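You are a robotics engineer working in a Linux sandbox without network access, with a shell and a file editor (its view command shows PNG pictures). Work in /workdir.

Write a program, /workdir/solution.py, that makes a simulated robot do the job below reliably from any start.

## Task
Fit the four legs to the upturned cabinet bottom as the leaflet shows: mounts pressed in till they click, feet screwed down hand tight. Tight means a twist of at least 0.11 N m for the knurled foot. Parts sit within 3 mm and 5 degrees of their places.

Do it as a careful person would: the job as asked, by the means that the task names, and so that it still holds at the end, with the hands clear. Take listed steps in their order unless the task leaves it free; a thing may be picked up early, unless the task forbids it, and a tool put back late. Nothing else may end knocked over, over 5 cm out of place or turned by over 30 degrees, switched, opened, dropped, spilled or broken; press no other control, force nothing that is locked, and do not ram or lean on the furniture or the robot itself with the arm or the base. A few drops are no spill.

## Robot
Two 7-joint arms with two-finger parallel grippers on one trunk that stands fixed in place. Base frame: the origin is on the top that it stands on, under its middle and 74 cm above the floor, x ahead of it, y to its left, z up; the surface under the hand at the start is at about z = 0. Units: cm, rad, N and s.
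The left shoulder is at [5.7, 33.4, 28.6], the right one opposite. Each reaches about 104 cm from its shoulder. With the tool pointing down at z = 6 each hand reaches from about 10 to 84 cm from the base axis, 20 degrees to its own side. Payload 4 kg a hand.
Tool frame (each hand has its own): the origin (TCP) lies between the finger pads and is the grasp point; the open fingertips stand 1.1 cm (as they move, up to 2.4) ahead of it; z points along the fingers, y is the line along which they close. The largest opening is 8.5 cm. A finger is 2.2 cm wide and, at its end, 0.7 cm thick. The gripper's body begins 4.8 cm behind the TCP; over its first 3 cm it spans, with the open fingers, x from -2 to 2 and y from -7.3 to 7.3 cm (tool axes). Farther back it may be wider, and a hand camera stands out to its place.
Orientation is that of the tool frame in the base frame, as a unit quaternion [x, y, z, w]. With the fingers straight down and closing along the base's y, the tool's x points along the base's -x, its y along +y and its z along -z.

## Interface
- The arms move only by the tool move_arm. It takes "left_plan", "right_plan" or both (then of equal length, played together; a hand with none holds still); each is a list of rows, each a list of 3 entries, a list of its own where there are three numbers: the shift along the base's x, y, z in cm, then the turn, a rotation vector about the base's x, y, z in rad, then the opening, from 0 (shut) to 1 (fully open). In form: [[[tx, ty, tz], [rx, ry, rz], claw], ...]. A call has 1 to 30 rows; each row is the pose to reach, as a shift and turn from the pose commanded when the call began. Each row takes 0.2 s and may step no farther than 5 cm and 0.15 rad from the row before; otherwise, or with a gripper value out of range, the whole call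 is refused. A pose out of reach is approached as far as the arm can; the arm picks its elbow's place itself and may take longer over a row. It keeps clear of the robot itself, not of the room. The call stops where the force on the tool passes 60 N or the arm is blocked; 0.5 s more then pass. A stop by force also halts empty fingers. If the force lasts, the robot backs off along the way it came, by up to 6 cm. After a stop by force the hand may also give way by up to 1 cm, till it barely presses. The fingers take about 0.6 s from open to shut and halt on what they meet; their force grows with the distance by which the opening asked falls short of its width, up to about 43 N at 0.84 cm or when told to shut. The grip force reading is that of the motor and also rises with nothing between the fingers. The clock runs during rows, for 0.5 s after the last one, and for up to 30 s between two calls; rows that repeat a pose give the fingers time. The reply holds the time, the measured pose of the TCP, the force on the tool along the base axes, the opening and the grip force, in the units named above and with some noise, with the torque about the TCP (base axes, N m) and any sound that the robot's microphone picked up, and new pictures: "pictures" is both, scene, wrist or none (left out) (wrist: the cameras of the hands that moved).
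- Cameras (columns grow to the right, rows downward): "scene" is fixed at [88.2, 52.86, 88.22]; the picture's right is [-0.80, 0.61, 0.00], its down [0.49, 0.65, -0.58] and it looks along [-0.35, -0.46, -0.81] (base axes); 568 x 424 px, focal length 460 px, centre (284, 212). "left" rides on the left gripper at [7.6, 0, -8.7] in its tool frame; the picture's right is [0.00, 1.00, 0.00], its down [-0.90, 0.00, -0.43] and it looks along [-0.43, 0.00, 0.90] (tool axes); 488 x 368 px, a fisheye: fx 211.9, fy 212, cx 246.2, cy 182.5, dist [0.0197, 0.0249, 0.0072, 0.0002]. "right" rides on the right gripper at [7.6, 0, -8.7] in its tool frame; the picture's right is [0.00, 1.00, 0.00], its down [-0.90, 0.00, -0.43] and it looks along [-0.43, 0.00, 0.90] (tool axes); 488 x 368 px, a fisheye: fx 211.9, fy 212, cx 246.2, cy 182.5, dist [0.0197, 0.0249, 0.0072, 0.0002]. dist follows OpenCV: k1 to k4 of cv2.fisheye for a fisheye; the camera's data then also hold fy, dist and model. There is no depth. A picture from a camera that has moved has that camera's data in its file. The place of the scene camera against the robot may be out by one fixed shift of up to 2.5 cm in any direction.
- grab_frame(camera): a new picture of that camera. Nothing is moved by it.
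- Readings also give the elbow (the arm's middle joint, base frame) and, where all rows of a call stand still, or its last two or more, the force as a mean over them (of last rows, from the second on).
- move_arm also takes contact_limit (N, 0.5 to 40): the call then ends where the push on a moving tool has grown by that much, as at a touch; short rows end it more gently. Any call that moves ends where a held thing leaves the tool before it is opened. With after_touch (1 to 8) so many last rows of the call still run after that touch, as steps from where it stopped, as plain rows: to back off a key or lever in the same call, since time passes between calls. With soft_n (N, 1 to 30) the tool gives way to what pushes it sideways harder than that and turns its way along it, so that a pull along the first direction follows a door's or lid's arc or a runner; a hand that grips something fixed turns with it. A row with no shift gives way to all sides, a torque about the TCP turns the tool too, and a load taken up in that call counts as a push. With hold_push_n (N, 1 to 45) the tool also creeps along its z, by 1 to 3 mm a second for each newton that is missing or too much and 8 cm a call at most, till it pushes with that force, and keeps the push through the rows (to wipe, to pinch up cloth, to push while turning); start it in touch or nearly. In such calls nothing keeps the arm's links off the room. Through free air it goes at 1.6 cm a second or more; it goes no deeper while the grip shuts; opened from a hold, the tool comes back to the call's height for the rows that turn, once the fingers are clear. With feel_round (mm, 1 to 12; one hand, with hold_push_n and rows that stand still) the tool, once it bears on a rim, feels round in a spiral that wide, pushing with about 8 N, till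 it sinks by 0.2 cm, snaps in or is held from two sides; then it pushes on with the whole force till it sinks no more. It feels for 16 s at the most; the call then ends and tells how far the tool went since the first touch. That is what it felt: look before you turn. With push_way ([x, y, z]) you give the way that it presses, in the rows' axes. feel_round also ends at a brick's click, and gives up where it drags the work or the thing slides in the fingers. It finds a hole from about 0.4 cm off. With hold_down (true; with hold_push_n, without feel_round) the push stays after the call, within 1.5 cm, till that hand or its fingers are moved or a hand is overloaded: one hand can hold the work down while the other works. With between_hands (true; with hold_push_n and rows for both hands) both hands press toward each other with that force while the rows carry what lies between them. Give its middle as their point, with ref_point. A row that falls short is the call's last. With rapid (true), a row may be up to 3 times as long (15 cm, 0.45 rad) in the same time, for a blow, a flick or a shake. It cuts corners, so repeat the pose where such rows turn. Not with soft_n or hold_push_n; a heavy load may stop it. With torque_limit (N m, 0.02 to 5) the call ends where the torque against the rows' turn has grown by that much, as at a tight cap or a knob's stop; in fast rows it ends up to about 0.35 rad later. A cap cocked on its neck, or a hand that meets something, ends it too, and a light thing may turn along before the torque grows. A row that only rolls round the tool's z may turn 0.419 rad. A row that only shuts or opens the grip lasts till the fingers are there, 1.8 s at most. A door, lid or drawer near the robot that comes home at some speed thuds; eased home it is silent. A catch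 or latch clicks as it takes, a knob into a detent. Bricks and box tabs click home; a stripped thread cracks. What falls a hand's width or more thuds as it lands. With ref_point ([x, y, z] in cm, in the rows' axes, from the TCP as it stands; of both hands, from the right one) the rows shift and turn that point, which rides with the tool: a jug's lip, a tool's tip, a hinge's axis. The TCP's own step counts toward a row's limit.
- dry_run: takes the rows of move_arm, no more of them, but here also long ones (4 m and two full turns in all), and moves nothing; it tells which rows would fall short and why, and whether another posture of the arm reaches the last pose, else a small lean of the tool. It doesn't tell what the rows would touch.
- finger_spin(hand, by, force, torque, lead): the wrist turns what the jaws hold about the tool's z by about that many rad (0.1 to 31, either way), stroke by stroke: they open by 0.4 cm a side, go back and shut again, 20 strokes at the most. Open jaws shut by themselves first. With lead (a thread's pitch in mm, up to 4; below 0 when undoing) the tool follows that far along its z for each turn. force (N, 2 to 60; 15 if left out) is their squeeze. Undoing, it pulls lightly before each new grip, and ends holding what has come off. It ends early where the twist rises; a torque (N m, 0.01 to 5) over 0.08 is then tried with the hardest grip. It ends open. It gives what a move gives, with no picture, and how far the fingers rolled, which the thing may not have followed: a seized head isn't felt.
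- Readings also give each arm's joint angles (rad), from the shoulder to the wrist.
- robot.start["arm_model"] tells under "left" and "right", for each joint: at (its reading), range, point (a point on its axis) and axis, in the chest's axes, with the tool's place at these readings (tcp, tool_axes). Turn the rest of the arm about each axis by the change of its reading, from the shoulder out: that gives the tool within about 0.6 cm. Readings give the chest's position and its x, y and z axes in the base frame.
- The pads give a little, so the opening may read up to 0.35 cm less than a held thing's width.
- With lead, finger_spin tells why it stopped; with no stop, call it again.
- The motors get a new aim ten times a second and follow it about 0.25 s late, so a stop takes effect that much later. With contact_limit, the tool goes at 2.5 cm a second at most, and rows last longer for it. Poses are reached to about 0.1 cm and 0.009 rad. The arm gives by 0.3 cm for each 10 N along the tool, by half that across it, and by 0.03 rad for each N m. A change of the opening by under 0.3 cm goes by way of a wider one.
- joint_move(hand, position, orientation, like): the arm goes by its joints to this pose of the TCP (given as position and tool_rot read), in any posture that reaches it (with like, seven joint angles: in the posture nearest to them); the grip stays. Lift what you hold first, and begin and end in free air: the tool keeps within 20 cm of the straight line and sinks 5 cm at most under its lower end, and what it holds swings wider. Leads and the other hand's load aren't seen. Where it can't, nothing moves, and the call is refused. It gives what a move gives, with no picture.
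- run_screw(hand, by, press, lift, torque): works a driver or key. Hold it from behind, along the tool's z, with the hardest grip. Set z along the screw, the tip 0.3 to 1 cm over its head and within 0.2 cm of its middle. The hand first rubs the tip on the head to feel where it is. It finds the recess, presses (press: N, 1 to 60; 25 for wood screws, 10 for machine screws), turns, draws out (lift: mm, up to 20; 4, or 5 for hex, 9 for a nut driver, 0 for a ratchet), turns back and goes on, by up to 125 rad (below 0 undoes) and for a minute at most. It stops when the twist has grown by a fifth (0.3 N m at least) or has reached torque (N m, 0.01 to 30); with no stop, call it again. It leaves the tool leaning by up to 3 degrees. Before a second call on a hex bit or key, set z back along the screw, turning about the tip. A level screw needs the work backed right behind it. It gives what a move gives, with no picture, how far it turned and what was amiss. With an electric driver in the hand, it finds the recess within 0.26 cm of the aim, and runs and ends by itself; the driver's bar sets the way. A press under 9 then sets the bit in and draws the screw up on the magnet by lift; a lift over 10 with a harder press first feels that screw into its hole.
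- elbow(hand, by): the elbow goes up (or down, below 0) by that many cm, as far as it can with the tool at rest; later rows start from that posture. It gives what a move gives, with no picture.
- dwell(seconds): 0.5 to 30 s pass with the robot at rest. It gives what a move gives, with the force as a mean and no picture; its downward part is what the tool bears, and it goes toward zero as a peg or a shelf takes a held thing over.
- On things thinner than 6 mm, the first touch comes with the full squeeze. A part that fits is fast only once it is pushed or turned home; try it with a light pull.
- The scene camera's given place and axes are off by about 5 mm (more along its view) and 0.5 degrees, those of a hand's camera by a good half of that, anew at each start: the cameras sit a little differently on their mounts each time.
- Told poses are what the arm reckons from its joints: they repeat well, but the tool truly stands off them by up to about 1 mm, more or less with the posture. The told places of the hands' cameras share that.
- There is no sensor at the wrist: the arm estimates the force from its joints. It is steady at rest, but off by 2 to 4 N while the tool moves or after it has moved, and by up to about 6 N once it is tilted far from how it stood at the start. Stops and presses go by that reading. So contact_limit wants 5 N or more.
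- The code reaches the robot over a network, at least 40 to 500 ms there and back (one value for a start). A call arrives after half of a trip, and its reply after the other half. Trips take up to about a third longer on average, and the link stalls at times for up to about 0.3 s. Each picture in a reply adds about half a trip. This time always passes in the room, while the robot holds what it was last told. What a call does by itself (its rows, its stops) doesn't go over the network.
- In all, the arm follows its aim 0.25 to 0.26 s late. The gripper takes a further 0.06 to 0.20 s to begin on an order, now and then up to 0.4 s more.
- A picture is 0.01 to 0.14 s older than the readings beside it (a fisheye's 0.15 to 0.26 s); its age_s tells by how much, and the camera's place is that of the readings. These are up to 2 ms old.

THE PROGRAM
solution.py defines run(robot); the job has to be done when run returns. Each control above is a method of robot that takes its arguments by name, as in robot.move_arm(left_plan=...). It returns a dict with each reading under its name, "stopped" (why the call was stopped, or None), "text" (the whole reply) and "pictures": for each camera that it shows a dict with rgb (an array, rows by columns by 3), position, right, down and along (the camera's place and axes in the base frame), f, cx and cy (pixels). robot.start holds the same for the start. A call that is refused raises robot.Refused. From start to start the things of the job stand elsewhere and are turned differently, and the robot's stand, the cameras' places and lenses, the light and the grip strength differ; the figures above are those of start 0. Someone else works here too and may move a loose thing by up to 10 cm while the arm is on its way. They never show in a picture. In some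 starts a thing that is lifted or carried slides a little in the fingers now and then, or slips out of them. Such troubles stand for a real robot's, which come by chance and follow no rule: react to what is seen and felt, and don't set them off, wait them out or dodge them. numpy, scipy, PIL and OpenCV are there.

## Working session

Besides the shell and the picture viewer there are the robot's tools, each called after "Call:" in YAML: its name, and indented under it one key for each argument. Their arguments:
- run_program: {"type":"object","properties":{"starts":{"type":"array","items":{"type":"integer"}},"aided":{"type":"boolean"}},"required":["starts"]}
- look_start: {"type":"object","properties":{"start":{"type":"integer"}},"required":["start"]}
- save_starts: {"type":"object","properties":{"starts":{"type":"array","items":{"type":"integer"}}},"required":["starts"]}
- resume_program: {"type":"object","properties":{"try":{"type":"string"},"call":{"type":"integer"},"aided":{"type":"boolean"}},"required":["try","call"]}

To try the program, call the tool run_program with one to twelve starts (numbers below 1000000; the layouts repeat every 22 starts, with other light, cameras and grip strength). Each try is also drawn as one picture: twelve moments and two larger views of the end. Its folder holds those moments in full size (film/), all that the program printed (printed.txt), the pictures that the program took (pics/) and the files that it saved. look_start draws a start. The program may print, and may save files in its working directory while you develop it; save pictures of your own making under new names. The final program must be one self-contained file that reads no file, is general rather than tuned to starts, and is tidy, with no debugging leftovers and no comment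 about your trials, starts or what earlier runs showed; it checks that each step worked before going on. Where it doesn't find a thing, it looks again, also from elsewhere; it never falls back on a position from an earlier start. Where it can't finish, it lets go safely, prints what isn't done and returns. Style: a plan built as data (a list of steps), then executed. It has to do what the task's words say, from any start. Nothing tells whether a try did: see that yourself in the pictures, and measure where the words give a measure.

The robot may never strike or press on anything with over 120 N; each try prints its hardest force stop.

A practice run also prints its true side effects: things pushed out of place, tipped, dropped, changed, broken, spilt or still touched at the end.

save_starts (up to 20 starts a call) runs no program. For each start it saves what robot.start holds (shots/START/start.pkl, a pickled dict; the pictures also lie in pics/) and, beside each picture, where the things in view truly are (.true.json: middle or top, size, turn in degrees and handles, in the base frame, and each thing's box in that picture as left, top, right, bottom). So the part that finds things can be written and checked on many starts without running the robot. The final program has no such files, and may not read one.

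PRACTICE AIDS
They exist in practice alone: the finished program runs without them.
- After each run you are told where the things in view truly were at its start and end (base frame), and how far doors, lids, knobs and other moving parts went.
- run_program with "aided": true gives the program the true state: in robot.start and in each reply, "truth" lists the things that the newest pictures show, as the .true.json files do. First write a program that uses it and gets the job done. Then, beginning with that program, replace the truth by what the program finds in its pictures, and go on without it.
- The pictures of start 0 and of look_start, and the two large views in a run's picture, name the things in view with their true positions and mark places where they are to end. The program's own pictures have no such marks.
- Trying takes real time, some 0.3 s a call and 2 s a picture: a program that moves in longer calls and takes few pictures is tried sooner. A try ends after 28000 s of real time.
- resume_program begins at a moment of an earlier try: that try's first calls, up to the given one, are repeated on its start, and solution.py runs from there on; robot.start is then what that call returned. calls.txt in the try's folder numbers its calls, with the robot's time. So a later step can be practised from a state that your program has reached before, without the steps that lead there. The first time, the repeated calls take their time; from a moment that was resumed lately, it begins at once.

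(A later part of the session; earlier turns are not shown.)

Call:
run_program:
  starts: [23,26,27,29,30,32,33,35,36,41,43,47]
  aided: true

```text
start 23: the program ran to its end; ended at 76 s after 29 calls; force stops 0; side effects: none; picture: runs/012_start23/film.png
truly, at the start (base frame, cm): cabinet leg middle [44.4, 38.6, 5.2], turned 122.0 degrees; cabinet leg middle [55.6, 40.4, 5.2], turned -74.0 degrees; cabinet leg middle [32.8, 24.8, 4.3], turned 70.0 degrees; cabinet leg middle [72.8, 4.8, 4.3], turned 17.0 degrees; leg mount middle [70.1, -26.0, 2.4], turned 113.0 degrees; leg mount middle [63.5, -42.4, 2.9], turned -115.0 degrees; leg mount middle [50.9, -27.0, 3.1], turned -180.0 degrees; leg mount middle [48.7, -42.4, 2.9], turned 105.0 degrees; knurled foot middle [32.4, -31.8, 2.0], turned 172.0 degrees; knurled foot middle [38.6, -43.6, 2.9], turned 68.0 degrees; knurled foot middle [58.8, 21.4, 2.9], turned -95.0 degrees; knurled foot middle [66.6, 39.7, 2.9], turned 88.0 degrees; cabinet bottom panel middle [53.0, -2.0, 1.8], turned 90.0 degrees; leg job board middle [53.5, -2.0, 1.9], turned 90.0 degrees; leg leaflet middle [20.6, -3.8, 13.3], turned 80.0 degrees; crew t-shirt middle [41.9, -61.7, 4.6], its own corners (two of the hem, then the upper outer ends) [[28.6, -62.1, 0.6], [42.7, -60.2, 0.5], [32.4, -71.9, 0.8], [33.9, -56.2, 0.5]], the middle of its top edge [55.2, -64.9, 1.3], 14% lying open
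truly, at the end (base frame, cm): cabinet leg middle [44.4, 38.6, 5.2], turned 122.0 degrees; cabinet leg middle [55.6, 40.4, 5.2], turned -74.0 degrees; cabinet leg middle [32.8, 24.8, 4.3], turned 70.0 degrees; cabinet leg middle [72.8, 4.8, 4.3], turned 17.0 degrees; leg mount middle [70.1, -26.0, 2.4], turned 113.0 degrees; leg mount middle [63.5, -42.4, 2.9], turned -115.0 degrees; leg mount middle [50.9, -27.0, 3.1], turned -180.0 degrees; leg mount middle [48.7, -42.4, 2.9], turned 105.0 degrees; knurled foot middle [32.4, -31.8, 2.0], turned 172.0 degrees; knurled foot middle [38.6, -43.6, 2.9], turned 68.0 degrees; knurled foot middle [58.8, 21.4, 2.9], turned -95.0 degrees; knurled foot middle [66.6, 39.7, 2.9], turned 88.0 degrees; crew t-shirt middle [41.9, -61.7, 4.6], its own corners (two of the hem, then the upper outer ends) [[28.6, -62.1, 0.6], [42.7, -60.2, 0.5], [32.4, -71.9, 0.8], [33.9, -56.2, 0.5]], the middle of its top edge [55.2, -64.9, 1.3], 14% lying open; washing tray middle [28.0, -63.5, 2.5], turned 90.0 degrees; crew t-shirt middle [14.1, -65.3, 4.6], its own corners (two of the hem, then the upper outer ends) [[27.4, -64.9, 0.6], [13.3, -66.8, 0.5], [23.6, -55.1, 0.8], [22.1, -70.8, 0.5]], the middle of its top edge [0.8, -62.1, 1.3], 14% lying open

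start 26: the program ran to its end; ended at 80 s after 29 calls; force stops 0; side effects: none; picture: runs/012_start26/film.png
truly, at the start (base frame, cm): cabinet leg middle [43.2, 30.7, 5.2], turned -106.0 degrees; cabinet leg middle [68.1, 36.3, 5.2], turned -41.0 degrees; cabinet leg middle [72.3, 29.0, 4.3], turned -41.0 degrees; cabinet leg middle [51.4, 32.4, 5.2], turned 65.0 degrees; leg mount middle [73.0, -7.7, 2.0], turned -72.0 degrees; leg mount middle [62.7, -31.5, 3.1], turned 180.0 degrees; leg mount middle [31.6, -35.5, 2.0], turned -93.0 degrees; leg mount middle [64.7, -41.1, 2.4], turned -118.0 degrees; knurled foot middle [51.0, -34.3, 2.9], turned -53.0 degrees; knurled foot middle [33.1, -24.9, 2.0], turned 4.0 degrees; knurled foot middle [34.4, 30.2, 2.0], turned -157.0 degrees; knurled foot middle [67.6, 43.4, 2.9], turned -96.0 degrees; leg leaflet middle [24.1, 1.0, 13.3], turned 88.0 degrees; cabinet bottom panel middle [53.0, 3.0, 1.8], turned 90.0 degrees; leg job board middle [53.5, 3.0, 1.9], turned 90.0 degrees
truly, at the end (base frame, cm): cabinet leg middle [43.2, 30.7, 5.2], turned -106.0 degrees; cabinet leg middle [68.1, 36.3, 5.2], turned -41.0 degrees; cabinet leg middle [72.3, 29.0, 4.3], turned -41.0 degrees; cabinet leg middle [51.4, 32.4, 5.2], turned 65.0 degrees; leg mount middle [73.0, -7.7, 2.0], turned -72.0 degrees; leg mount middle [62.7, -31.5, 3.1], turned 180.0 degrees; leg mount middle [31.6, -35.5, 2.0], turned -93.0 degrees; leg mount middle [64.7, -41.1, 2.4], turned -118.0 degrees; knurled foot middle [51.0, -34.3, 2.9], turned -53.0 degrees; knurled foot middle [33.1, -24.9, 2.0], turned 4.0 degrees; knurled foot middle [34.4, 30.2, 2.0], turned -157.0 degrees; knurled foot middle [67.6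, 43.4, 2.9], turned -96.0 degrees; crew t-shirt middle [41.9, -56.7, 4.6], its own corners (two of the hem, then the upper outer ends) [[28.6, -57.1, 0.6], [42.7, -55.2, 0.5], [32.4, -66.9, 0.8], [33.9, -51.2, 0.5]], the middle of its top edge [55.2, -59.9, 1.3], 14% lying open; washing tray middle [28.0, -58.5, 2.5], turned 90.0 degrees; crew t-shirt middle [14.1, -60.3, 4.6], its own corners (two of the hem, then the upper outer ends) [[27.3, -60.0, 0.6], [13.3, -61.8, 0.5], [23.6, -50.1, 0.8], [22.1, -65.9, 0.5]], the middle of its top edge [0.8, -57.1, 1.3], 14% lying open

start 27: the program ran to its end; ended at 78 s after 29 calls; force stops 0; side effects: none; picture: runs/012_start27/film.png
truly, at the start (base frame, cm): cabinet leg middle [52.9, 30.7, 5.2], turned 73.0 degrees; cabinet leg middle [31.4, 24.9, 4.3], turned 166.0 degrees; cabinet leg middle [72.1, 29.4, 4.3], turned -9.0 degrees; cabinet leg middle [69.1, 23.0, 5.2], turned -8.0 degrees; leg mount middle [71.9, -12.2, 2.0], turned 88.0 degrees; leg mount middle [68.8, -43.4, 2.7], turned 145.0 degrees; leg mount middle [50.9, -32.0, 3.1], turned 180.0 degrees; leg mount middle [49.4, -48.8, 2.9], turned 9.0 degrees; knurled foot middle [31.7, -46.1, 2.0], turned -53.0 degrees; knurled foot middle [30.9, -33.1, 2.0], turned -145.0 degrees; knurled foot middle [41.6, 23.9, 3.0], turned -129.0 degrees; knurled foot middle [55.8, 21.9, 2.9], turned -113.0 degrees; leg leaflet middle [23.7, -4.7, 13.3], turned 89.0 degrees; cabinet bottom panel middle [53.0, -7.0, 1.8], turned 90.0 degrees; leg job board middle [53.5, -7.0, 1.9], turned 90.0 degrees
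truly, at the end (base frame, cm): cabinet leg middle [52.9, 30.7, 5.2], turned 73.0 degrees; cabinet leg middle [31.4, 24.9, 4.3], turned 166.0 degrees; cabinet leg middle [72.1, 29.4, 4.3], turned -9.0 degrees; cabinet leg middle [69.1, 23.0, 5.2], turned -8.0 degrees; leg mount middle [71.9, -12.2, 2.0], turned 88.0 degrees; leg mount middle [68.8, -43.4, 2.7], turned 145.0 degrees; leg mount middle [50.9, -32.0, 3.1], turned 180.0 degrees; leg mount middle [49.4, -48.8, 2.9], turned 9.0 degrees; knurled foot middle [31.7, -46.1, 2.0], turned -53.0 degrees; knurled foot middle [30.9, -33.1, 2.0], turned -145.0 degrees; knurled foot middle [41.6, 23.9, 3.0], turned -129.0 degrees; knurled foot middle [55.8, 21.9, 2.9], turned -113.0 degrees; crew t-shirt middle [41.9, -66.7, 4.6], its own corners (two of the hem, then the upper outer ends) [[28.6, -67.1, 0.6], [42.7, -65.2, 0.5], [32.4, -76.9, 0.8], [33.9, -61.2, 0.5]], the middle of its top edge [55.2, -69.9, 1.3], 14% lying open; washing tray middle [28.0, -68.5, 2.5], turned 90.0 degrees

start 29: the program ran to its end; ended at 74 s after 29 calls; force stops 0; side effects: none; picture: runs/012_start29/film.png
truly, at the start (base frame, cm): cabinet leg middle [58.4, 45.2, 5.2], turned 85.0 degrees; cabinet leg middle [64.4, 31.7, 5.2], turned -96.0 degrees; cabinet leg middle [73.5, 19.3, 4.3], turned 173.0 degrees; cabinet leg middle [39.7, 44.7, 5.2], turned -37.0 degrees; leg mount middle [65.9, -23.4, 3.1], turned 13.0 degrees; leg mount middle [67.9, -36.0, 2.9], turned 26.0 degrees; leg mount middle [49.7, -25.1, 2.8], turned -178.0 degrees; leg mount middle [50.9, -31.5, 3.1], turned -180.0 degrees; knurled foot middle [35.2, -23.3, 2.0], turned -74.0 degrees; knurled foot middle [38.6,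 -36.8, 2.9], turned -153.0 degrees; knurled foot middle [37.2, 30.9, 2.9], turned -51.0 degrees; knurled foot middle [68.7, 44.4, 2.9], turned 86.0 degrees; cabinet bottom panel middle [53.0, 3.0, 1.8], turned 90.0 degrees; leg job board middle [53.5, 3.0, 1.9], turned 90.0 degrees; leg leaflet middle [23.9, 3.7, 13.3], turned 92.0 degrees
truly, at the end (base frame, cm): cabinet leg middle [58.4, 45.2, 5.2], turned 85.0 degrees; cabinet leg middle [64.4, 31.7, 5.2], turned -96.0 degrees; cabinet leg middle [73.5, 19.3, 4.3], turned 173.0 degrees; cabinet leg middle [39.7, 44.7, 5.2], turned -37.0 degrees; leg mount middle [65.9, -23.4, 3.1], turned 13.0 degrees; leg mount middle [67.9, -36.0, 2.9], turned 26.0 degrees; leg mount middle [49.7, -25.1, 2.8], turned -178.0 degrees; leg mount middle [50.9, -31.5, 3.1], turned -180.0 degrees; knurled foot middle [35.2, -23.3, 2.0], turned -74.0 degrees; knurled foot middle [38.6, -36.8, 2.9], turned -153.0 degrees; knurled foot middle [37.2, 30.9, 2.9], turned -51.0 degrees; knurled foot middle [68.7, 44.4, 2.9], turned 86.0 degrees; crew t-shirt middle [41.9, -56.7, 4.6], its own corners (two of the hem, then the upper outer ends) [[28.6, -57.1, 0.6], [42.7, -55.2, 0.5], [32.4, -66.9, 0.8], [33.9, -51.2, 0.5]], the middle of its top edge [55.2, -59.9, 1.3], 14% lying open; washing tray middle [28.0, -58.5, 2.5], turned 90.0 degrees; crew t-shirt middle [14.1, -60.3, 4.6], its own corners (two of the hem, then the upper outer ends) [[27.4, -59.9, 0.6], [13.3, -61.8, 0.5], [23.6, -50.1, 0.8], [22.1, -65.8, 0.5]], the middle of its top edge [0.8, -57.1, 1.3], 14% lying open

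start 30: the program ran to its end; ended at 78 s after 29 calls; force stops 0; side effects: none; picture: runs/012_start30/film.png
truly, at the start (base frame, cm): cabinet leg middle [50.4, 26.3, 5.2], turned -75.0 degrees; cabinet leg middle [70.2, 21.4, 5.2], turned 9.0 degrees; cabinet leg middle [73.9, 36.0, 4.3], turned -13.0 degrees; cabinet leg middle [51.4, 39.2, 5.2], turned -92.0 degrees; leg mount middle [65.8, -23.3, 3.1], turned 31.0 degrees; leg mount middle [62.7, -31.5, 3.1], turned 180.0 degrees; leg mount middle [52.8, -39.3, 2.9], turned 0.0 degrees; leg mount middle [33.8, -33.0, 1.9], turned -66.0 degrees; knurled foot middle [44.5, -29.3, 3.0], turned 94.0 degrees; knurled foot middle [32.9, -23.5, 2.0], turned -175.0 degrees; knurled foot middle [72.1, 7.3, 2.0], turned 75.0 degrees; knurled foot middle [62.0, 40.2, 2.9], turned -33.0 degrees; leg leaflet middle [23.9, 2.8, 13.3], turned 89.0 degrees; cabinet bottom panel middle [53.0, 3.0, 1.8], turned 90.0 degrees; leg job board middle [53.5, 3.0, 1.9], turned 90.0 degrees; crew t-shirt middle [41.9, -56.7, 4.6], its own corners (two of the hem, then the upper outer ends) [[28.6, -57.1, 0.6], [42.7, -55.2, 0.5], [32.4, -66.9, 0.8], [33.9, -51.2, 0.5]], the middle of its top edge [55.2, -59.9, 1.3], 14% lying open
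truly, at the end (base frame, cm): cabinet leg middle [50.4, 26.3, 5.2], turned -75.0 degrees; cabinet leg middle [70.2, 21.4, 5.2], turned 9.0 degrees; cabinet leg middle [73.9, 36.0, 4.3], turned -13.0 degrees; cabinet leg middle [51.4, 39.2, 5.2], turned -92.0 degrees; leg mount middle [65.8, -23.3, 3.1], turned 31.0 degrees; leg mount middle [62.7, -31.5, 3.1], turned 180.0 degrees; leg mount middle [52.8, -39.3, 2.9], turned 0.0 degrees; leg mount middle [33.8, -33.0, 1.9], turned -66.0 degrees; knurled foot middle [44.5, -29.3, 3.0], turned 94.0 degrees; knurled foot middle [32.9, -23.5, 2.0], turned -175.0 degrees; knurled foot middle [72.1, 7.3, 2.0], turned 75.0 degrees; knurled foot middle [62.0, 40.2, 2.9], turned -33.0 degrees; crew t-shirt middle [41.9, -56.7, 4.6], its own corners (two of the hem, then the upper outer ends) [[28.6, -57.1, 0.6], [42.7, -55.2, 0.5], [32.4, -66.9, 0.8], [33.9, -51.2, 0.5]], the middle of its top edge [55.2, -59.9, 1.3], 14% lying open; washing tray middle [28.0, -58.5, 2.5], turned 90.0 degrees; crew t-shirt middle [14.1, -60.3, 4.6], its own corners (two of the hem, then the upper outer ends) [[27.3, -60.0, 0.6], [13.3, -61.8, 0.5], [23.6, -50.1, 0.8], [22.1, -65.9, 0.5]], the middle of its top edge [0.8, -57.1, 1.3], 14% lying open

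start 32: the program ran to its end; ended at 75 s after 29 calls; force stops 0; side effects: none; picture: runs/012_start32/film.png
truly, at the start (base frame, cm): cabinet leg middle [63.3, 30.8, 5.2], turned -98.0 degrees; cabinet leg middle [68.9, 34.0, 5.2], turned -145.0 degrees; cabinet leg middle [56.6, 31.7, 5.2], turned 93.0 degrees; cabinet leg middle [44.2, 45.5, 5.2], turned 107.0 degrees; leg mount middle [71.9, -15.7, 2.0], turned 95.0 degrees; leg mount middle [69.8, -27.5, 2.9], turned 80.0 degrees; leg mount middle [52.3, -18.3, 2.8], turned -174.0 degrees; leg mount middle [45.4, -36.5, 2.9], turned 21.0 degrees; knurled foot middle [34.2, -30.0, 2.0], turned 91.0 degrees; knurled foot middle [61.1, -35.7, 2.9], turned 93.0 degrees; knurled foot middle [60.2, 40.4, 2.9], turned -151.0 degrees; knurled foot middle [46.0, 32.0, 2.9], turned 3.0 degrees; cabinet bottom panel middle [53.0, 3.0, 1.8], turned 90.0 degrees; leg leaflet middle [21.0, -2.6, 13.3], turned 87.0 degrees; leg job board middle [53.5, 3.0, 1.9], turned 90.0 degrees
truly, at the end (base frame, cm): cabinet leg middle [63.3, 30.8, 5.2], turned -98.0 degrees; cabinet leg middle [68.9, 34.0, 5.2], turned -145.0 degrees; cabinet leg middle [56.6, 31.7, 5.2], turned 93.0 degrees; cabinet leg middle [44.2, 45.5, 5.2], turned 107.0 degrees; leg mount middle [71.9, -15.7, 2.0], turned 95.0 degrees; leg mount middle [69.8, -27.5, 2.9], turned 80.0 degrees; leg mount middle [52.3, -18.3, 2.8], turned -174.0 degrees; leg mount middle [45.4, -36.5, 2.9], turned 21.0 degrees; knurled foot middle [34.2, -30.0, 2.0], turned 91.0 degrees; knurled foot middle [61.1, -35.7, 2.9], turned 93.0 degrees; knurled foot middle [60.2, 40.4, 2.9], turned -151.0 degrees; knurled foot middle [46.0, 32.0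, 2.9], turned 3.0 degrees; crew t-shirt middle [41.9, -56.7, 4.6], its own corners (two of the hem, then the upper outer ends) [[28.6, -57.1, 0.6], [42.7, -55.2, 0.5], [32.4, -66.9, 0.8], [33.9, -51.2, 0.5]], the middle of its top edge [55.2, -59.9, 1.3], 14% lying open; washing tray middle [28.0, -58.5, 2.5], turned 90.0 degrees; crew t-shirt middle [14.1, -60.3, 4.6], its own corners (two of the hem, then the upper outer ends) [[27.4, -59.9, 0.6], [13.3, -61.8, 0.5], [23.6, -50.1, 0.8], [22.1, -65.8, 0.5]], the middle of its top edge [0.8, -57.1, 1.3], 14% lying open

start 33: the program ran to its end; ended at 72 s after 29 calls; force stops 0; side effects: none; picture: runs/012_start33/film.png
truly, at the start (base frame, cm): cabinet leg middle [45.8, 31.5, 5.2], turned -16.0 degrees; cabinet leg middle [59.8, 46.3, 5.2], turned 108.0 degrees; cabinet leg middle [69.7, 33.6, 5.2], turned -81.0 degrees; cabinet leg middle [58.6, 40.4, 5.2], turned 128.0 degrees; leg mount middle [67.6, -38.3, 2.9], turned -9.0 degrees; leg mount middle [63.2, -22.7, 3.1], turned -87.0 degrees; leg mount middle [50.9, -22.0, 3.1], turned 180.0 degrees; leg mount middle [71.3, -20.2, 2.4], turned 70.0 degrees; knurled foot middle [36.6, -25.9, 2.9], turned -39.0 degrees; knurled foot middle [34.5, -37.0, 2.0], turned -12.0 degrees; knurled foot middle [34.2, 30.5, 2.0], turned 42.0 degrees; knurled foot middle [45.0, 44.7, 2.9], turned -14.0 degrees; leg leaflet middle [23.1, 1.1, 13.3], turned 94.0 degrees; cabinet bottom panel middle [53.0, 3.0, 1.8], turned 90.0 degrees; leg job board middle [53.5, 3.0, 1.9], turned 90.0 degrees
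truly, at the end (base frame, cm): cabinet leg middle [45.8, 31.5, 5.2], turned -16.0 degrees; cabinet leg middle [59.8, 46.3, 5.2], turned 108.0 degrees; cabinet leg middle [69.7, 33.6, 5.2], turned -81.0 degrees; cabinet leg middle [58.6, 40.4, 5.2], turned 128.0 degrees; leg mount middle [67.6, -38.3, 2.9], turned -9.0 degrees; leg mount middle [63.2, -22.7, 3.1], turned -87.0 degrees; leg mount middle [50.9, -22.0, 3.1], turned 180.0 degrees; leg mount middle [71.3, -20.2, 2.4], turned 70.0 degrees; knurled foot middle [36.6, -25.9, 2.9], turned -39.0 degrees; knurled foot middle [34.5, -37.0, 2.0], turned -12.0 degrees; knurled foot middle [34.2, 30.5, 2.0], turned 42.0 degrees; knurled foot middle [45.0, 44.7, 2.9], turned -14.0 degrees; crew t-shirt middle [41.9, -56.7, 4.6], its own corners (two of the hem, then the upper outer ends) [[28.6, -57.1, 0.6], [42.7, -55.2, 0.5], [32.4, -66.9, 0.8], [33.9, -51.2, 0.5]], the middle of its top edge [55.2, -59.9, 1.3], 14% lying open; washing tray middle [28.0, -58.5, 2.5], turned 90.0 degrees; crew t-shirt middle [14.1, -60.3, 4.6], its own corners (two of the hem, then the upper outer ends) [[27.3, -60.0, 0.6], [13.3, -61.8, 0.5], [23.6, -50.1, 0.8], [22.1, -65.9, 0.5]], the middle of its top edge [0.8, -57.1, 1.3], 14% lying open

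start 35: the program ran to its end; ended at 72 s after 29 calls; force stops 0; side effects: none; picture: runs/012_start35/film.png
truly, at the start (base frame, cm): cabinet leg middle [44.4, 39.3, 5.2], turned 59.0 degrees; cabinet leg middle [72.3, 4.6, 4.3], turned 105.0 degrees; cabinet leg middle [69.3, 28.2, 5.2], turned 52.0 degrees; cabinet leg middle [62.9, 39.7, 5.2], turned -118.0 degrees; leg mount middle [62.7, -27.0, 3.1], turned 180.0 degrees; leg mount middle [70.3, -39.2, 2.4], turned 23.0 degrees; leg mount middle [50.9, -27.0, 3.1], turned 180.0 degrees; leg mount middle [54.6, -34.8, 3.0], turned -24.0 degrees; knurled foot middle [43.3, -43.3, 2.9], turned -60.0 degrees; knurled foot middle [30.7, -37.2, 2.0], turned -66.0 degrees; knurled foot middle [50.4, 21.4, 2.9], turned 92.0 degrees; knurled foot middle [34.6, 33.3, 1.9], turned -132.0 degrees; cabinet bottom panel middle [53.0, -2.0, 1.8], turned 90.0 degrees; leg leaflet middle [21.3, -4.2, 13.3], turned 89.0 degrees; leg job board middle [53.5, -2.0, 1.9], turned 90.0 degrees
truly, at the end (base frame, cm): cabinet leg middle [44.4, 39.3, 5.2], turned 59.0 degrees; cabinet leg middle [72.3, 4.6, 4.3], turned 105.0 degrees; cabinet leg middle [69.3, 28.2, 5.2], turned 52.0 degrees; cabinet leg middle [62.9, 39.7, 5.2], turned -118.0 degrees; leg mount middle [62.7, -27.0, 3.1], turned 180.0 degrees; leg mount middle [70.3, -39.2, 2.4], turned 23.0 degrees; leg mount middle [50.9, -27.0, 3.1], turned 180.0 degrees; leg mount middle [54.6, -34.8, 3.0], turned -24.0 degrees; knurled foot middle [43.3, -43.3, 2.9], turned -60.0 degrees; knurled foot middle [30.7, -37.2, 2.0], turned -66.0 degrees; knurled foot middle [50.4, 21.4, 2.9], turned 92.0 degrees; knurled foot middle [34.6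, 33.3, 1.9], turned -132.0 degrees; crew t-shirt middle [41.9, -61.7, 4.6], its own corners (two of the hem, then the upper outer ends) [[28.6, -62.1, 0.6], [42.7, -60.2, 0.5], [32.4, -71.9, 0.8], [33.9, -56.2, 0.5]], the middle of its top edge [55.2, -64.9, 1.3], 14% lying open; washing tray middle [28.0, -63.5, 2.5], turned 90.0 degrees; crew t-shirt middle [14.1, -65.3, 4.6], its own corners (two of the hem, then the upper outer ends) [[27.3, -65.0, 0.6], [13.3, -66.8, 0.5], [23.6, -55.1, 0.8], [22.1, -70.9, 0.5]], the middle of its top edge [0.8, -62.1, 1.3], 14% lying open

start 36: the program ran to its end; ended at 73 s after 29 calls; force stops 0; side effects: none; picture: runs/012_start36/film.png
truly, at the start (base frame, cm): cabinet leg middle [65.5, 23.6, 5.2], turned 110.0 degrees; cabinet leg middle [67.6, 35.4, 4.3], turned -77.0 degrees; cabinet leg middle [52.0, 26.2, 5.2], turned 7.0 degrees; cabinet leg middle [42.3, 40.4, 5.2], turned 25.0 degrees; leg mount middle [65.2, -27.7, 2.9], turned 87.0 degrees; leg mount middle [68.9, -38.1, 2.4], turned 92.0 degrees; leg mount middle [45.9, -27.0, 3.1], turned 180.0 degrees; leg mount middle [55.6, -42.2, 2.9], turned -60.0 degrees; knurled foot middle [35.5, -27.0, 3.1], turned 90.0 degrees; knurled foot middle [26.1, -27.7, 2.0], turned 94.0 degrees; knurled foot middle [45.1, 22.0, 2.9], turned 166.0 degrees; knurled foot middle [32.7, 24.5, 2.9], turned 148.0 degrees; cabinet bottom panel middle [48.0, -2.0, 1.8], turned 90.0 degrees; leg job board middle [48.5, -2.0, 1.9], turned 90.0 degrees; leg leaflet middle [20.2, -2.0, 13.3], turned 90.0 degrees
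truly, at the end (base frame, cm): cabinet leg middle [65.5, 23.6, 5.2], turned 110.0 degrees; cabinet leg middle [67.6, 35.4, 4.3], turned -77.0 degrees; cabinet leg middle [52.0, 26.2, 5.2], turned 7.0 degrees; cabinet leg middle [42.3, 40.4, 5.2], turned 25.0 degrees; leg mount middle [65.2, -27.7, 2.9], turned 87.0 degrees; leg mount middle [68.9, -38.1, 2.4], turned 92.0 degrees; leg mount middle [45.9, -27.0, 3.1], turned 180.0 degrees; leg mount middle [55.6, -42.2, 2.9], turned -60.0 degrees; knurled foot middle [35.5, -27.0, 3.1], turned 90.0 degrees; knurled foot middle [26.1, -27.7, 2.0], turned 94.0 degrees; knurled foot middle [45.1, 22.0, 2.9], turned 166.0 degrees; knurled foot middle [32.7, 24.5, 2.9], turned 148.0 degrees; crew t-shirt middle [36.9, -61.7, 4.6], its own corners (two of the hem, then the upper outer ends) [[23.6, -62.1, 0.6], [37.7, -60.2, 0.5], [27.4, -71.9, 0.8], [28.9, -56.2, 0.5]], the middle of its top edge [50.2, -64.9, 1.3], 14% lying open; washing tray middle [23.0, -63.5, 2.5], turned 90.0 degrees

start 41: the program ran to its end; ended at 71 s after 29 calls; force stops 0; side effects: none; picture: runs/012_start41/film.png
truly, at the start (base frame, cm): cabinet leg middle [68.0, 43.3, 5.2], turned 15.0 degrees; cabinet leg middle [53.4, 42.0, 5.2], turned -85.0 degrees; cabinet leg middle [70.1, 34.4, 5.2], turned -132.0 degrees; cabinet leg middle [73.7, 19.0, 4.3], turned 141.0 degrees; leg mount middle [64.7, -40.2, 2.4], turned 142.0 degrees; leg mount middle [62.5, -27.0, 2.9], turned 165.0 degrees; leg mount middle [30.8, -32.8, 2.0], turned 134.0 degrees; leg mount middle [50.9, -31.5, 3.1], turned 180.0 degrees; knurled foot middle [67.2, -18.6, 2.9], turned 176.0 degrees; knurled foot middle [43.9, -22.3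, 3.0], turned -126.0 degrees; knurled foot middle [45.2, 31.7, 2.9], turned 106.0 degrees; knurled foot middle [34.6, 29.9, 1.9], turned 74.0 degrees; cabinet bottom panel middle [53.0, 3.0, 1.8], turned 90.0 degrees; leg job board middle [53.5, 3.0, 1.9], turned 90.0 degrees; leg leaflet middle [21.0, -2.1, 13.3], turned 98.0 degrees
truly, at the end (base frame, cm): cabinet leg middle [68.0, 43.3, 5.2], turned 15.0 degrees; cabinet leg middle [53.4, 42.0, 5.2], turned -85.0 degrees; cabinet leg middle [70.1, 34.4, 5.2], turned -132.0 degrees; cabinet leg middle [73.7, 19.0, 4.3], turned 141.0 degrees; leg mount middle [64.7, -40.2, 2.4], turned 142.0 degrees; leg mount middle [62.5, -27.0, 2.9], turned 165.0 degrees; leg mount middle [30.8, -32.8, 2.0], turned 134.0 degrees; leg mount middle [50.9, -31.5, 3.1], turned 180.0 degrees; knurled foot middle [67.2, -18.6, 2.9], turned 176.0 degrees; knurled foot middle [43.9, -22.3, 3.0], turned -126.0 degrees; knurled foot middle [45.2, 31.7, 2.9], turned 106.0 degrees; knurled foot middle [34.6, 29.9, 1.9], turned 74.0 degrees; crew t-shirt middle [41.9, -56.7, 4.6], its own corners (two of the hem, then the upper outer ends) [[28.6, -57.1, 0.6], [42.7, -55.2, 0.5], [32.4, -66.9, 0.8], [33.9, -51.2, 0.5]], the middle of its top edge [55.2, -59.9, 1.3], 14% lying open; washing tray middle [28.0, -58.5, 2.5], turned 90.0 degrees; crew t-shirt middle [14.1, -60.3, 4.6], its own corners (two of the hem, then the upper outer ends) [[27.3, -60.0, 0.6], [13.3, -61.8, 0.5], [23.6, -50.1, 0.8], [22.1, -65.9, 0.5]], the middle of its top edge [0.8, -57.1, 1.3], 14% lying open

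start 43: the program ran to its end; ended at 82 s after 29 calls; force stops 0; side effects: none; picture: runs/012_start43/film.png
truly, at the start (base frame, cm): cabinet leg middle [67.4, 27.1, 4.3], turned 123.0 degrees; cabinet leg middle [58.5, 26.6, 5.2], turned -133.0 degrees; cabinet leg middle [65.3, 4.5, 5.2], turned -156.0 degrees; cabinet leg middle [45.4, 39.7, 5.2], turned -108.0 degrees; leg mount middle [47.3, -40.7, 2.8], turned 15.0 degrees; leg mount middle [65.2, -28.9, 2.4], turned 24.0 degrees; leg mount middle [45.9, -27.0, 3.1], turned 180.0 degrees; leg mount middle [61.4, -45.3, 2.4], turned 87.0 degrees; knurled foot middle [26.2, -34.2, 2.0], turned -119.0 degrees; knurled foot middle [35.5, -36.5, 3.1], turned 90.0 degrees; knurled foot middle [31.9, 32.7, 2.9], turned -79.0 degrees; knurled foot middle [32.5, 24.0, 2.9], turned 21.0 degrees; cabinet bottom panel middle [48.0, -2.0, 1.8], turned 90.0 degrees; leg job board middle [48.5, -2.0, 1.9], turned 90.0 degrees; leg leaflet middle [18.2, -2.8, 13.3], turned 93.0 degrees
truly, at the end (base frame, cm): cabinet leg middle [67.4, 27.1, 4.3], turned 123.0 degrees; cabinet leg middle [58.5, 26.6, 5.2], turned -133.0 degrees; cabinet leg middle [65.3, 4.5, 5.2], turned -156.0 degrees; cabinet leg middle [45.4, 39.7, 5.2], turned -108.0 degrees; leg mount middle [47.3, -40.7, 2.8], turned 15.0 degrees; leg mount middle [65.2, -28.9, 2.4], turned 24.0 degrees; leg mount middle [45.9, -27.0, 3.1], turned 180.0 degrees; leg mount middle [61.4, -45.3, 2.4], turned 87.0 degrees; knurled foot middle [26.2, -34.2, 2.0], turned -119.0 degrees; knurled foot middle [35.5, -36.5, 3.1], turned 90.0 degrees; knurled foot middle [31.9, 32.7, 2.9], turned -79.0 degrees; knurled foot middle [32.5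, 24.0, 2.9], turned 21.0 degrees; crew t-shirt middle [36.9, -61.7, 4.6], its own corners (two of the hem, then the upper outer ends) [[23.6, -62.1, 0.6], [37.7, -60.2, 0.5], [27.4, -71.9, 0.8], [28.9, -56.2, 0.5]], the middle of its top edge [50.2, -64.9, 1.3], 14% lying open; washing tray middle [23.0, -63.5, 2.5], turned 90.0 degrees

start 47: the program ran to its end; ended at 73 s after 29 calls; force stops 0; side effects: none; picture: runs/012_start47/film.png
truly, at the start (base frame, cm): cabinet leg middle [73.3, 3.4, 4.3], turned 83.0 degrees; cabinet leg middle [70.2, 20.7, 5.2], turned 39.0 degrees; cabinet leg middle [70.3, 29.9, 5.2], turned 45.0 degrees; cabinet leg middle [38.9, 30.2, 5.2], turned 144.0 degrees; leg mount middle [71.7, -27.0, 2.2], turned -73.0 degrees; leg mount middle [62.7, -40.1, 2.8], turned -175.0 degrees; leg mount middle [61.4, -27.7, 3.1], turned 85.0 degrees; leg mount middle [50.9, -36.5, 3.1], turned 180.0 degrees; knurled foot middle [33.5, -27.7, 1.9], turned -136.0 degrees; knurled foot middle [34.4, -40.9, 2.0], turned -54.0 degrees; knurled foot middle [43.3, 39.4, 2.9], turned -25.0 degrees; knurled foot middle [52.2, 39.8, 2.9], turned -117.0 degrees; leg leaflet middle [25.2, -2.0, 13.3], turned 90.0 degrees; cabinet bottom panel middle [53.0, -2.0, 1.8], turned 90.0 degrees; leg job board middle [53.5, -2.0, 1.9], turned 90.0 degrees; crew t-shirt middle [41.9, -61.7, 4.6], its own corners (two of the hem, then the upper outer ends) [[28.6, -62.1, 0.6], [42.7, -60.2, 0.5], [32.4, -71.9, 0.8], [33.9, -56.2, 0.5]], the middle of its top edge [55.2, -64.9, 1.3], 14% lying open
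truly, at the end (base frame, cm): cabinet leg middle [73.3, 3.4, 4.3], turned 83.0 degrees; cabinet leg middle [70.2, 20.7, 5.2], turned 39.0 degrees; cabinet leg middle [70.3, 29.9, 5.2], turned 45.0 degrees; cabinet leg middle [38.9, 30.2, 5.2], turned 144.0 degrees; leg mount middle [71.7, -27.0, 2.2], turned -73.0 degrees; leg mount middle [62.7, -40.1, 2.8], turned -175.0 degrees; leg mount middle [61.4, -27.7, 3.1], turned 85.0 degrees; leg mount middle [50.9, -36.5, 3.1], turned 180.0 degrees; knurled foot middle [33.5, -27.7, 1.9], turned -136.0 degrees; knurled foot middle [34.4, -40.9, 2.0], turned -54.0 degrees; knurled foot middle [43.3, 39.4, 2.9], turned -25.0 degrees; knurled foot middle [52.2, 39.8, 2.9], turned -117.0 degrees; crew t-shirt middle [41.9, -61.7, 4.6], its own corners (two of the hem, then the upper outer ends) [[28.6, -62.1, 0.6], [42.7, -60.2, 0.5], [32.4, -71.9, 0.8], [33.9, -56.2, 0.5]], the middle of its top edge [55.2, -64.9, 1.3], 14% lying open; washing tray middle [28.0, -63.5, 2.5], turned 90.0 degrees; crew t-shirt middle [14.1, -65.3, 4.6], its own corners (two of the hem, then the upper outer ends) [[27.3, -65.0, 0.6], [13.3, -66.8, 0.5], [23.6, -55.1, 0.8], [22.1, -70.9, 0.5]], the middle of its top edge [0.8, -62.1, 1.3], 14% lying open
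```

```bash
cd /workdir; ls runs
```

```text
003_start2
004_start12
005_start0
006_start0
007_start0
008_start0
009_start0
010_start0
011_start0
011_start12
011_start18
011_start2
011_start3
011_start6
012_start23
012_start26
012_start27
012_start29
012_start30
012_start32
012_start33
012_start35
012_start36
012_start41
012_start43
012_start47
```

```bash
cd /workdir && ls && ls dev runs && cat dev/base.py && cat dev/cal0.py | head -120
```

```text
dev
pics
runs
shots
solution.py
start0
truths.txt
v
dev:
base.py
cal0.py
cal_0.pkl
e1.py
e2.py
e3.py
e4.py
e5.py
e6.py
e7.py
e8.py
mont.py

runs:
003_start2
004_start12
005_start0
006_start0
007_start0
008_start0
009_start0
010_start0
011_start0
011_start12
011_start18
011_start2
011_start3
011_start6
012_start23
012_start26
012_start27
012_start29
012_start30
012_start32
012_start33
012_start35
012_start36
012_start41
012_start43
012_start47
import math, pickle
import numpy as np
from scipy.spatial.transform import Rotation as Rot

DOWN = np.diag([-1.0, 1.0, -1.0])
def rz(a): return Rot.from_rotvec([0, 0, a]).as_matrix()
def rv(v): return Rot.from_rotvec(v).as_matrix()
CAM_P = np.array([7.6, 0, -8.7])
CAM_R = np.array([[0, 1, 0], [-0.903, 0, -0.43], [-0.43, 0, 0.903]]).T

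class Bot:
    def __init__(s, robot):
        s.r = robot; s.last = robot.start; s.log = []
        s.grip = {h: min(1, robot.start[h + '_opening'] / 8.5) for h in ('left', 'right')}
    def pose(s, h):
        return np.array(s.last[h + '_position'], float), Rot.from_quat(s.last[h + '_tool_rot']).as_matrix()
    def call(s, name, **kw):
        s.last = getattr(s.r, name)(**kw)
        return s.last
    def go(s, h, p=None, R=None, g=None, step=4.0, turn=0.12, hold=0, **kw):
        p0, R0 = s.pose(h)
        p = p0 if p is None else np.array(p, float); R = R0 if R is None else R
        if g is not None: s.grip[h] = g
        d = p - p0; w = Rot.from_matrix(R @ R0.T).as_rotvec()
        n = max(1, math.ceil(max(np.linalg.norm(d) / step, np.linalg.norm(w) / turn)))
        if n + hold > 30:
            s.go(h, p0 + d / 2, rv(w / 2) @ R0, None, step, turn)
            return s.go(h, p, R, None, step, turn, hold, **kw)
        rows = [[list(d * k / n), list(w * k / n), s.grip[h]] for k in list(range(1, n + 1)) + [n] * hold]
        rows = [[[float(x) for x in a], [float(x) for x in b], float(c)] for a, b, c in rows]
        return s.call('move_arm', **{h + '_plan': rows}, **kw)
    def snap(s, h, tag=''):
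        r = s.r.grab_frame(camera=h)
        pic = r['pictures'][h]
        s.log.append(dict(tag=tag, hand=h, pic=pic, truth=r.get('truth'), pose=s.pose(h) if h != 'scene' else None))
        return pic
    def save(s): pickle.dump(s.log, open('log.pkl', 'wb'))

def cam_look(target, dist, azim, elev):
    """tool pose so that camera looks at the target; azim is direction the camera looks toward; elev downwards"""
    a = np.array([math.cos(azim) * math.cos(elev), math.sin(azim) * math.cos(elev), -math.sin(elev)])
    right = np.array([-math.sin(azim), math.cos(azim), 0])
    down = np.cross(a, right)
    Rc = np.stack([right, down, a], 1)
    R = Rc @ CAM_R.T
    u, _, vt = np.linalg.svd(R); R = u @ vt
    return np.array(target) - a * dist - R @ CAM_P, R

def brief(r, h, tag=''):
    extra = [l for l in r['text'].split('\n') if not l.startswith(('left_', 'right_', 'chest', 'clock', 'left joints', 'right joints'))]
    print(tag, r.get('clock'), r[h + '_position'], r[h + '_tool_rot'], 'F', r[h + '_wrist_force'], 'M', r[h + '_moment'], 'op', r[h + '_opening'], r[h + '_gripper_force'], r['stopped'], extra)
def things(robot, name):
    return [(t['centre'], t['yaw'], t['tilt']) for t in robot.grab_frame(camera='scene')['truth'] if t['name'] == name]
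def still(b, h, n, **kw):
    return b.call('move_arm', **{h + '_plan': [[[0, 0, 0], [0, 0, 0], b.grip[h]]] * n}, **kw)
import pickle, numpy as np, cv2, math
from scipy.spatial.transform import Rotation as Rot
from scipy.optimize import least_squares
from scipy import ndimage as ndi
def rv(v): return Rot.from_rotvec(v).as_matrix()
class View:
    def __init__(s, pic):
        s.rgb = pic['rgb']; s.p0 = np.array(pic['position'], float)
        R = np.stack([pic['right'], pic['down'], pic['along']], 1).astype(float)
        u,_,vt=np.linalg.svd(R); s.R0 = u@vt
        s.p, s.R = s.p0, s.R0
        s.f = np.array([pic['f'], pic.get('fy', pic['f'])]); s.c = np.array([pic['cx'], pic['cy']], float); s.k = pic.get('dist')
        s.gray = s.rgb.astype(np.float32).mean(2)
    def fix(s, x):
        s.p = s.p0 + s.R0 @ x[:3]; s.R = s.R0 @ rv(x[3:6]); return s
    def proj(s, P):
        q = (np.asarray(P) - s.p) @ s.R
        r = np.hypot(q[..., 0], q[..., 1]) + 1e-9
        th = np.arctan2(r, q[..., 2]); t2 = th*th
        d = th * (1 + t2*(s.k[0] + t2*(s.k[1] + t2*(s.k[2] + t2*s.k[3]))))
        return q[..., :2] * (d / r)[..., None] * s.f + s.c
    def ray(s, uv):
        m = (np.asarray(uv, float) - s.c) / s.f; d = np.linalg.norm(m, axis=-1) + 1e-9
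        th = d.copy()
        for _ in range(12):
            t2 = th*th
            th = th - (th*(1 + t2*(s.k[0] + t2*(s.k[1] + t2*(s.k[2] + t2*s.k[3])))) - d)/(1 + t2*(3*s.k[0] + t2*(5*s.k[1] + t2*(7*s.k[2] + t2*9*s.k[3]))))
        return np.concatenate([m * (np.sin(th) / d)[..., None], np.cos(th)[..., None]], -1) @ s.R.T
    def plane(s, uv, z):
        r = s.ray(uv); return s.p + r * ((z - s.p[2]) / r[..., 2])[..., None]
    def sample(s, img, uv):
        return ndi.map_coordinates(img, [uv[..., 1], uv[..., 0]], order=1, mode='nearest')
def hole(v, h):
    g = np.arange(-1.3, 1.31, 0.05); X, Y = np.meshgrid(g, g, indexing='ij')
    c = np.array(h, float)
    for it in range(3):
        P = c + np.stack([X, Y, 0*X], -1); uv = v.proj(P)
        if uv.min() < 2 or uv[..., 0].max() > 485 or uv[..., 1].max() > 365: return None
        I = v.sample(v.gray, uv); r = np.hypot(X, Y)
        ring = I[(r > 1.0) & (r < 1.3)]; bg = np.median(ring)
        if np.percentile(ring, 3) < 0.75 * bg: return None
        m = I[r < 1.0].min()
        if m > 0.65 * bg: return None
        w = np.clip((0.85*bg - I) / (0.2*bg), 0, 1) * (r < 1.0)
        c = c + [np.sum(w*X)/w.sum(), np.sum(w*Y)/w.sum(), 0]
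    return v.proj(c), math.sqrt(w.sum()*0.0025/math.pi)
if __name__ == '__main__':
    L = pickle.load(open('runs/005_start0/log.pkl', 'rb'))
    H0 = np.array([[53+sx*10.5, 3+sy*y, 2.7] for sx in (-1, 1) for sy in (-1, 1) for y in (8.6, 15)])
    v = View(L[0]['pic'])
    print(v.plane(np.array([[149,78],[188,78],[307,77],[345,77],[163,200],[196,202],[298,203],[332,201]]), 2.7))
    H0 = v.plane(np.array([[149,78],[188,78],[307,77],[345,77],[163,200],[196,202],[298,203],[332,201]]), 2.7)
    cal={}
    for hand in ('right', 'left'):
        V = [View(l['pic']) for l in L if l['hand'] == hand and l['tag'] == 'panel']
        x = np.zeros(6+24+3); x[6:30] = H0.ravel()
        f0=V[0].f.copy(); c0=V[0].c.copy()
        for it in range(2):
            obs = []
            for i, v in enumerate(V):
                v.fix(x)
                for j, h in enumerate(x[6:30].reshape(8, 3)):
                    o = hole(v, h)
                    if o: obs.append((i, j, *o))
            def res(x):
                H = x[6:30].reshape(8, 3)
                for v in V: v.fix(x); v.f=f0*(1+x[30]*0); v.c=c0+x[31:33]*0
                return np.concatenate([V[i].proj(H[j]) - uv for i, j, uv, _ in obs]+[x[30:]*0.01])
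            r = least_squares(res, x, loss='soft_l1', f_scale=0.5); x = r.x
        print(hand, len(obs), 'rms', np.sqrt(np.mean(r.fun**2)), x[:3].round(3), np.degrees(x[3:6]).round(2), x[30:], np.median([o[3] for o in obs]))
        print(x[6:30].reshape(8, 3).round(2)); cal[hand]=x[:6]
        e=res(x)[:-3].reshape(-1,2)
        for i in range(len(V)): print(i, e[[o[0]==i for o in obs]].mean(0).round(2), e[[o[0]==i for o in obs]].std(0).round(2))
    pickle.dump(cal,open('dev/cal_0.pkl','wb'))
```

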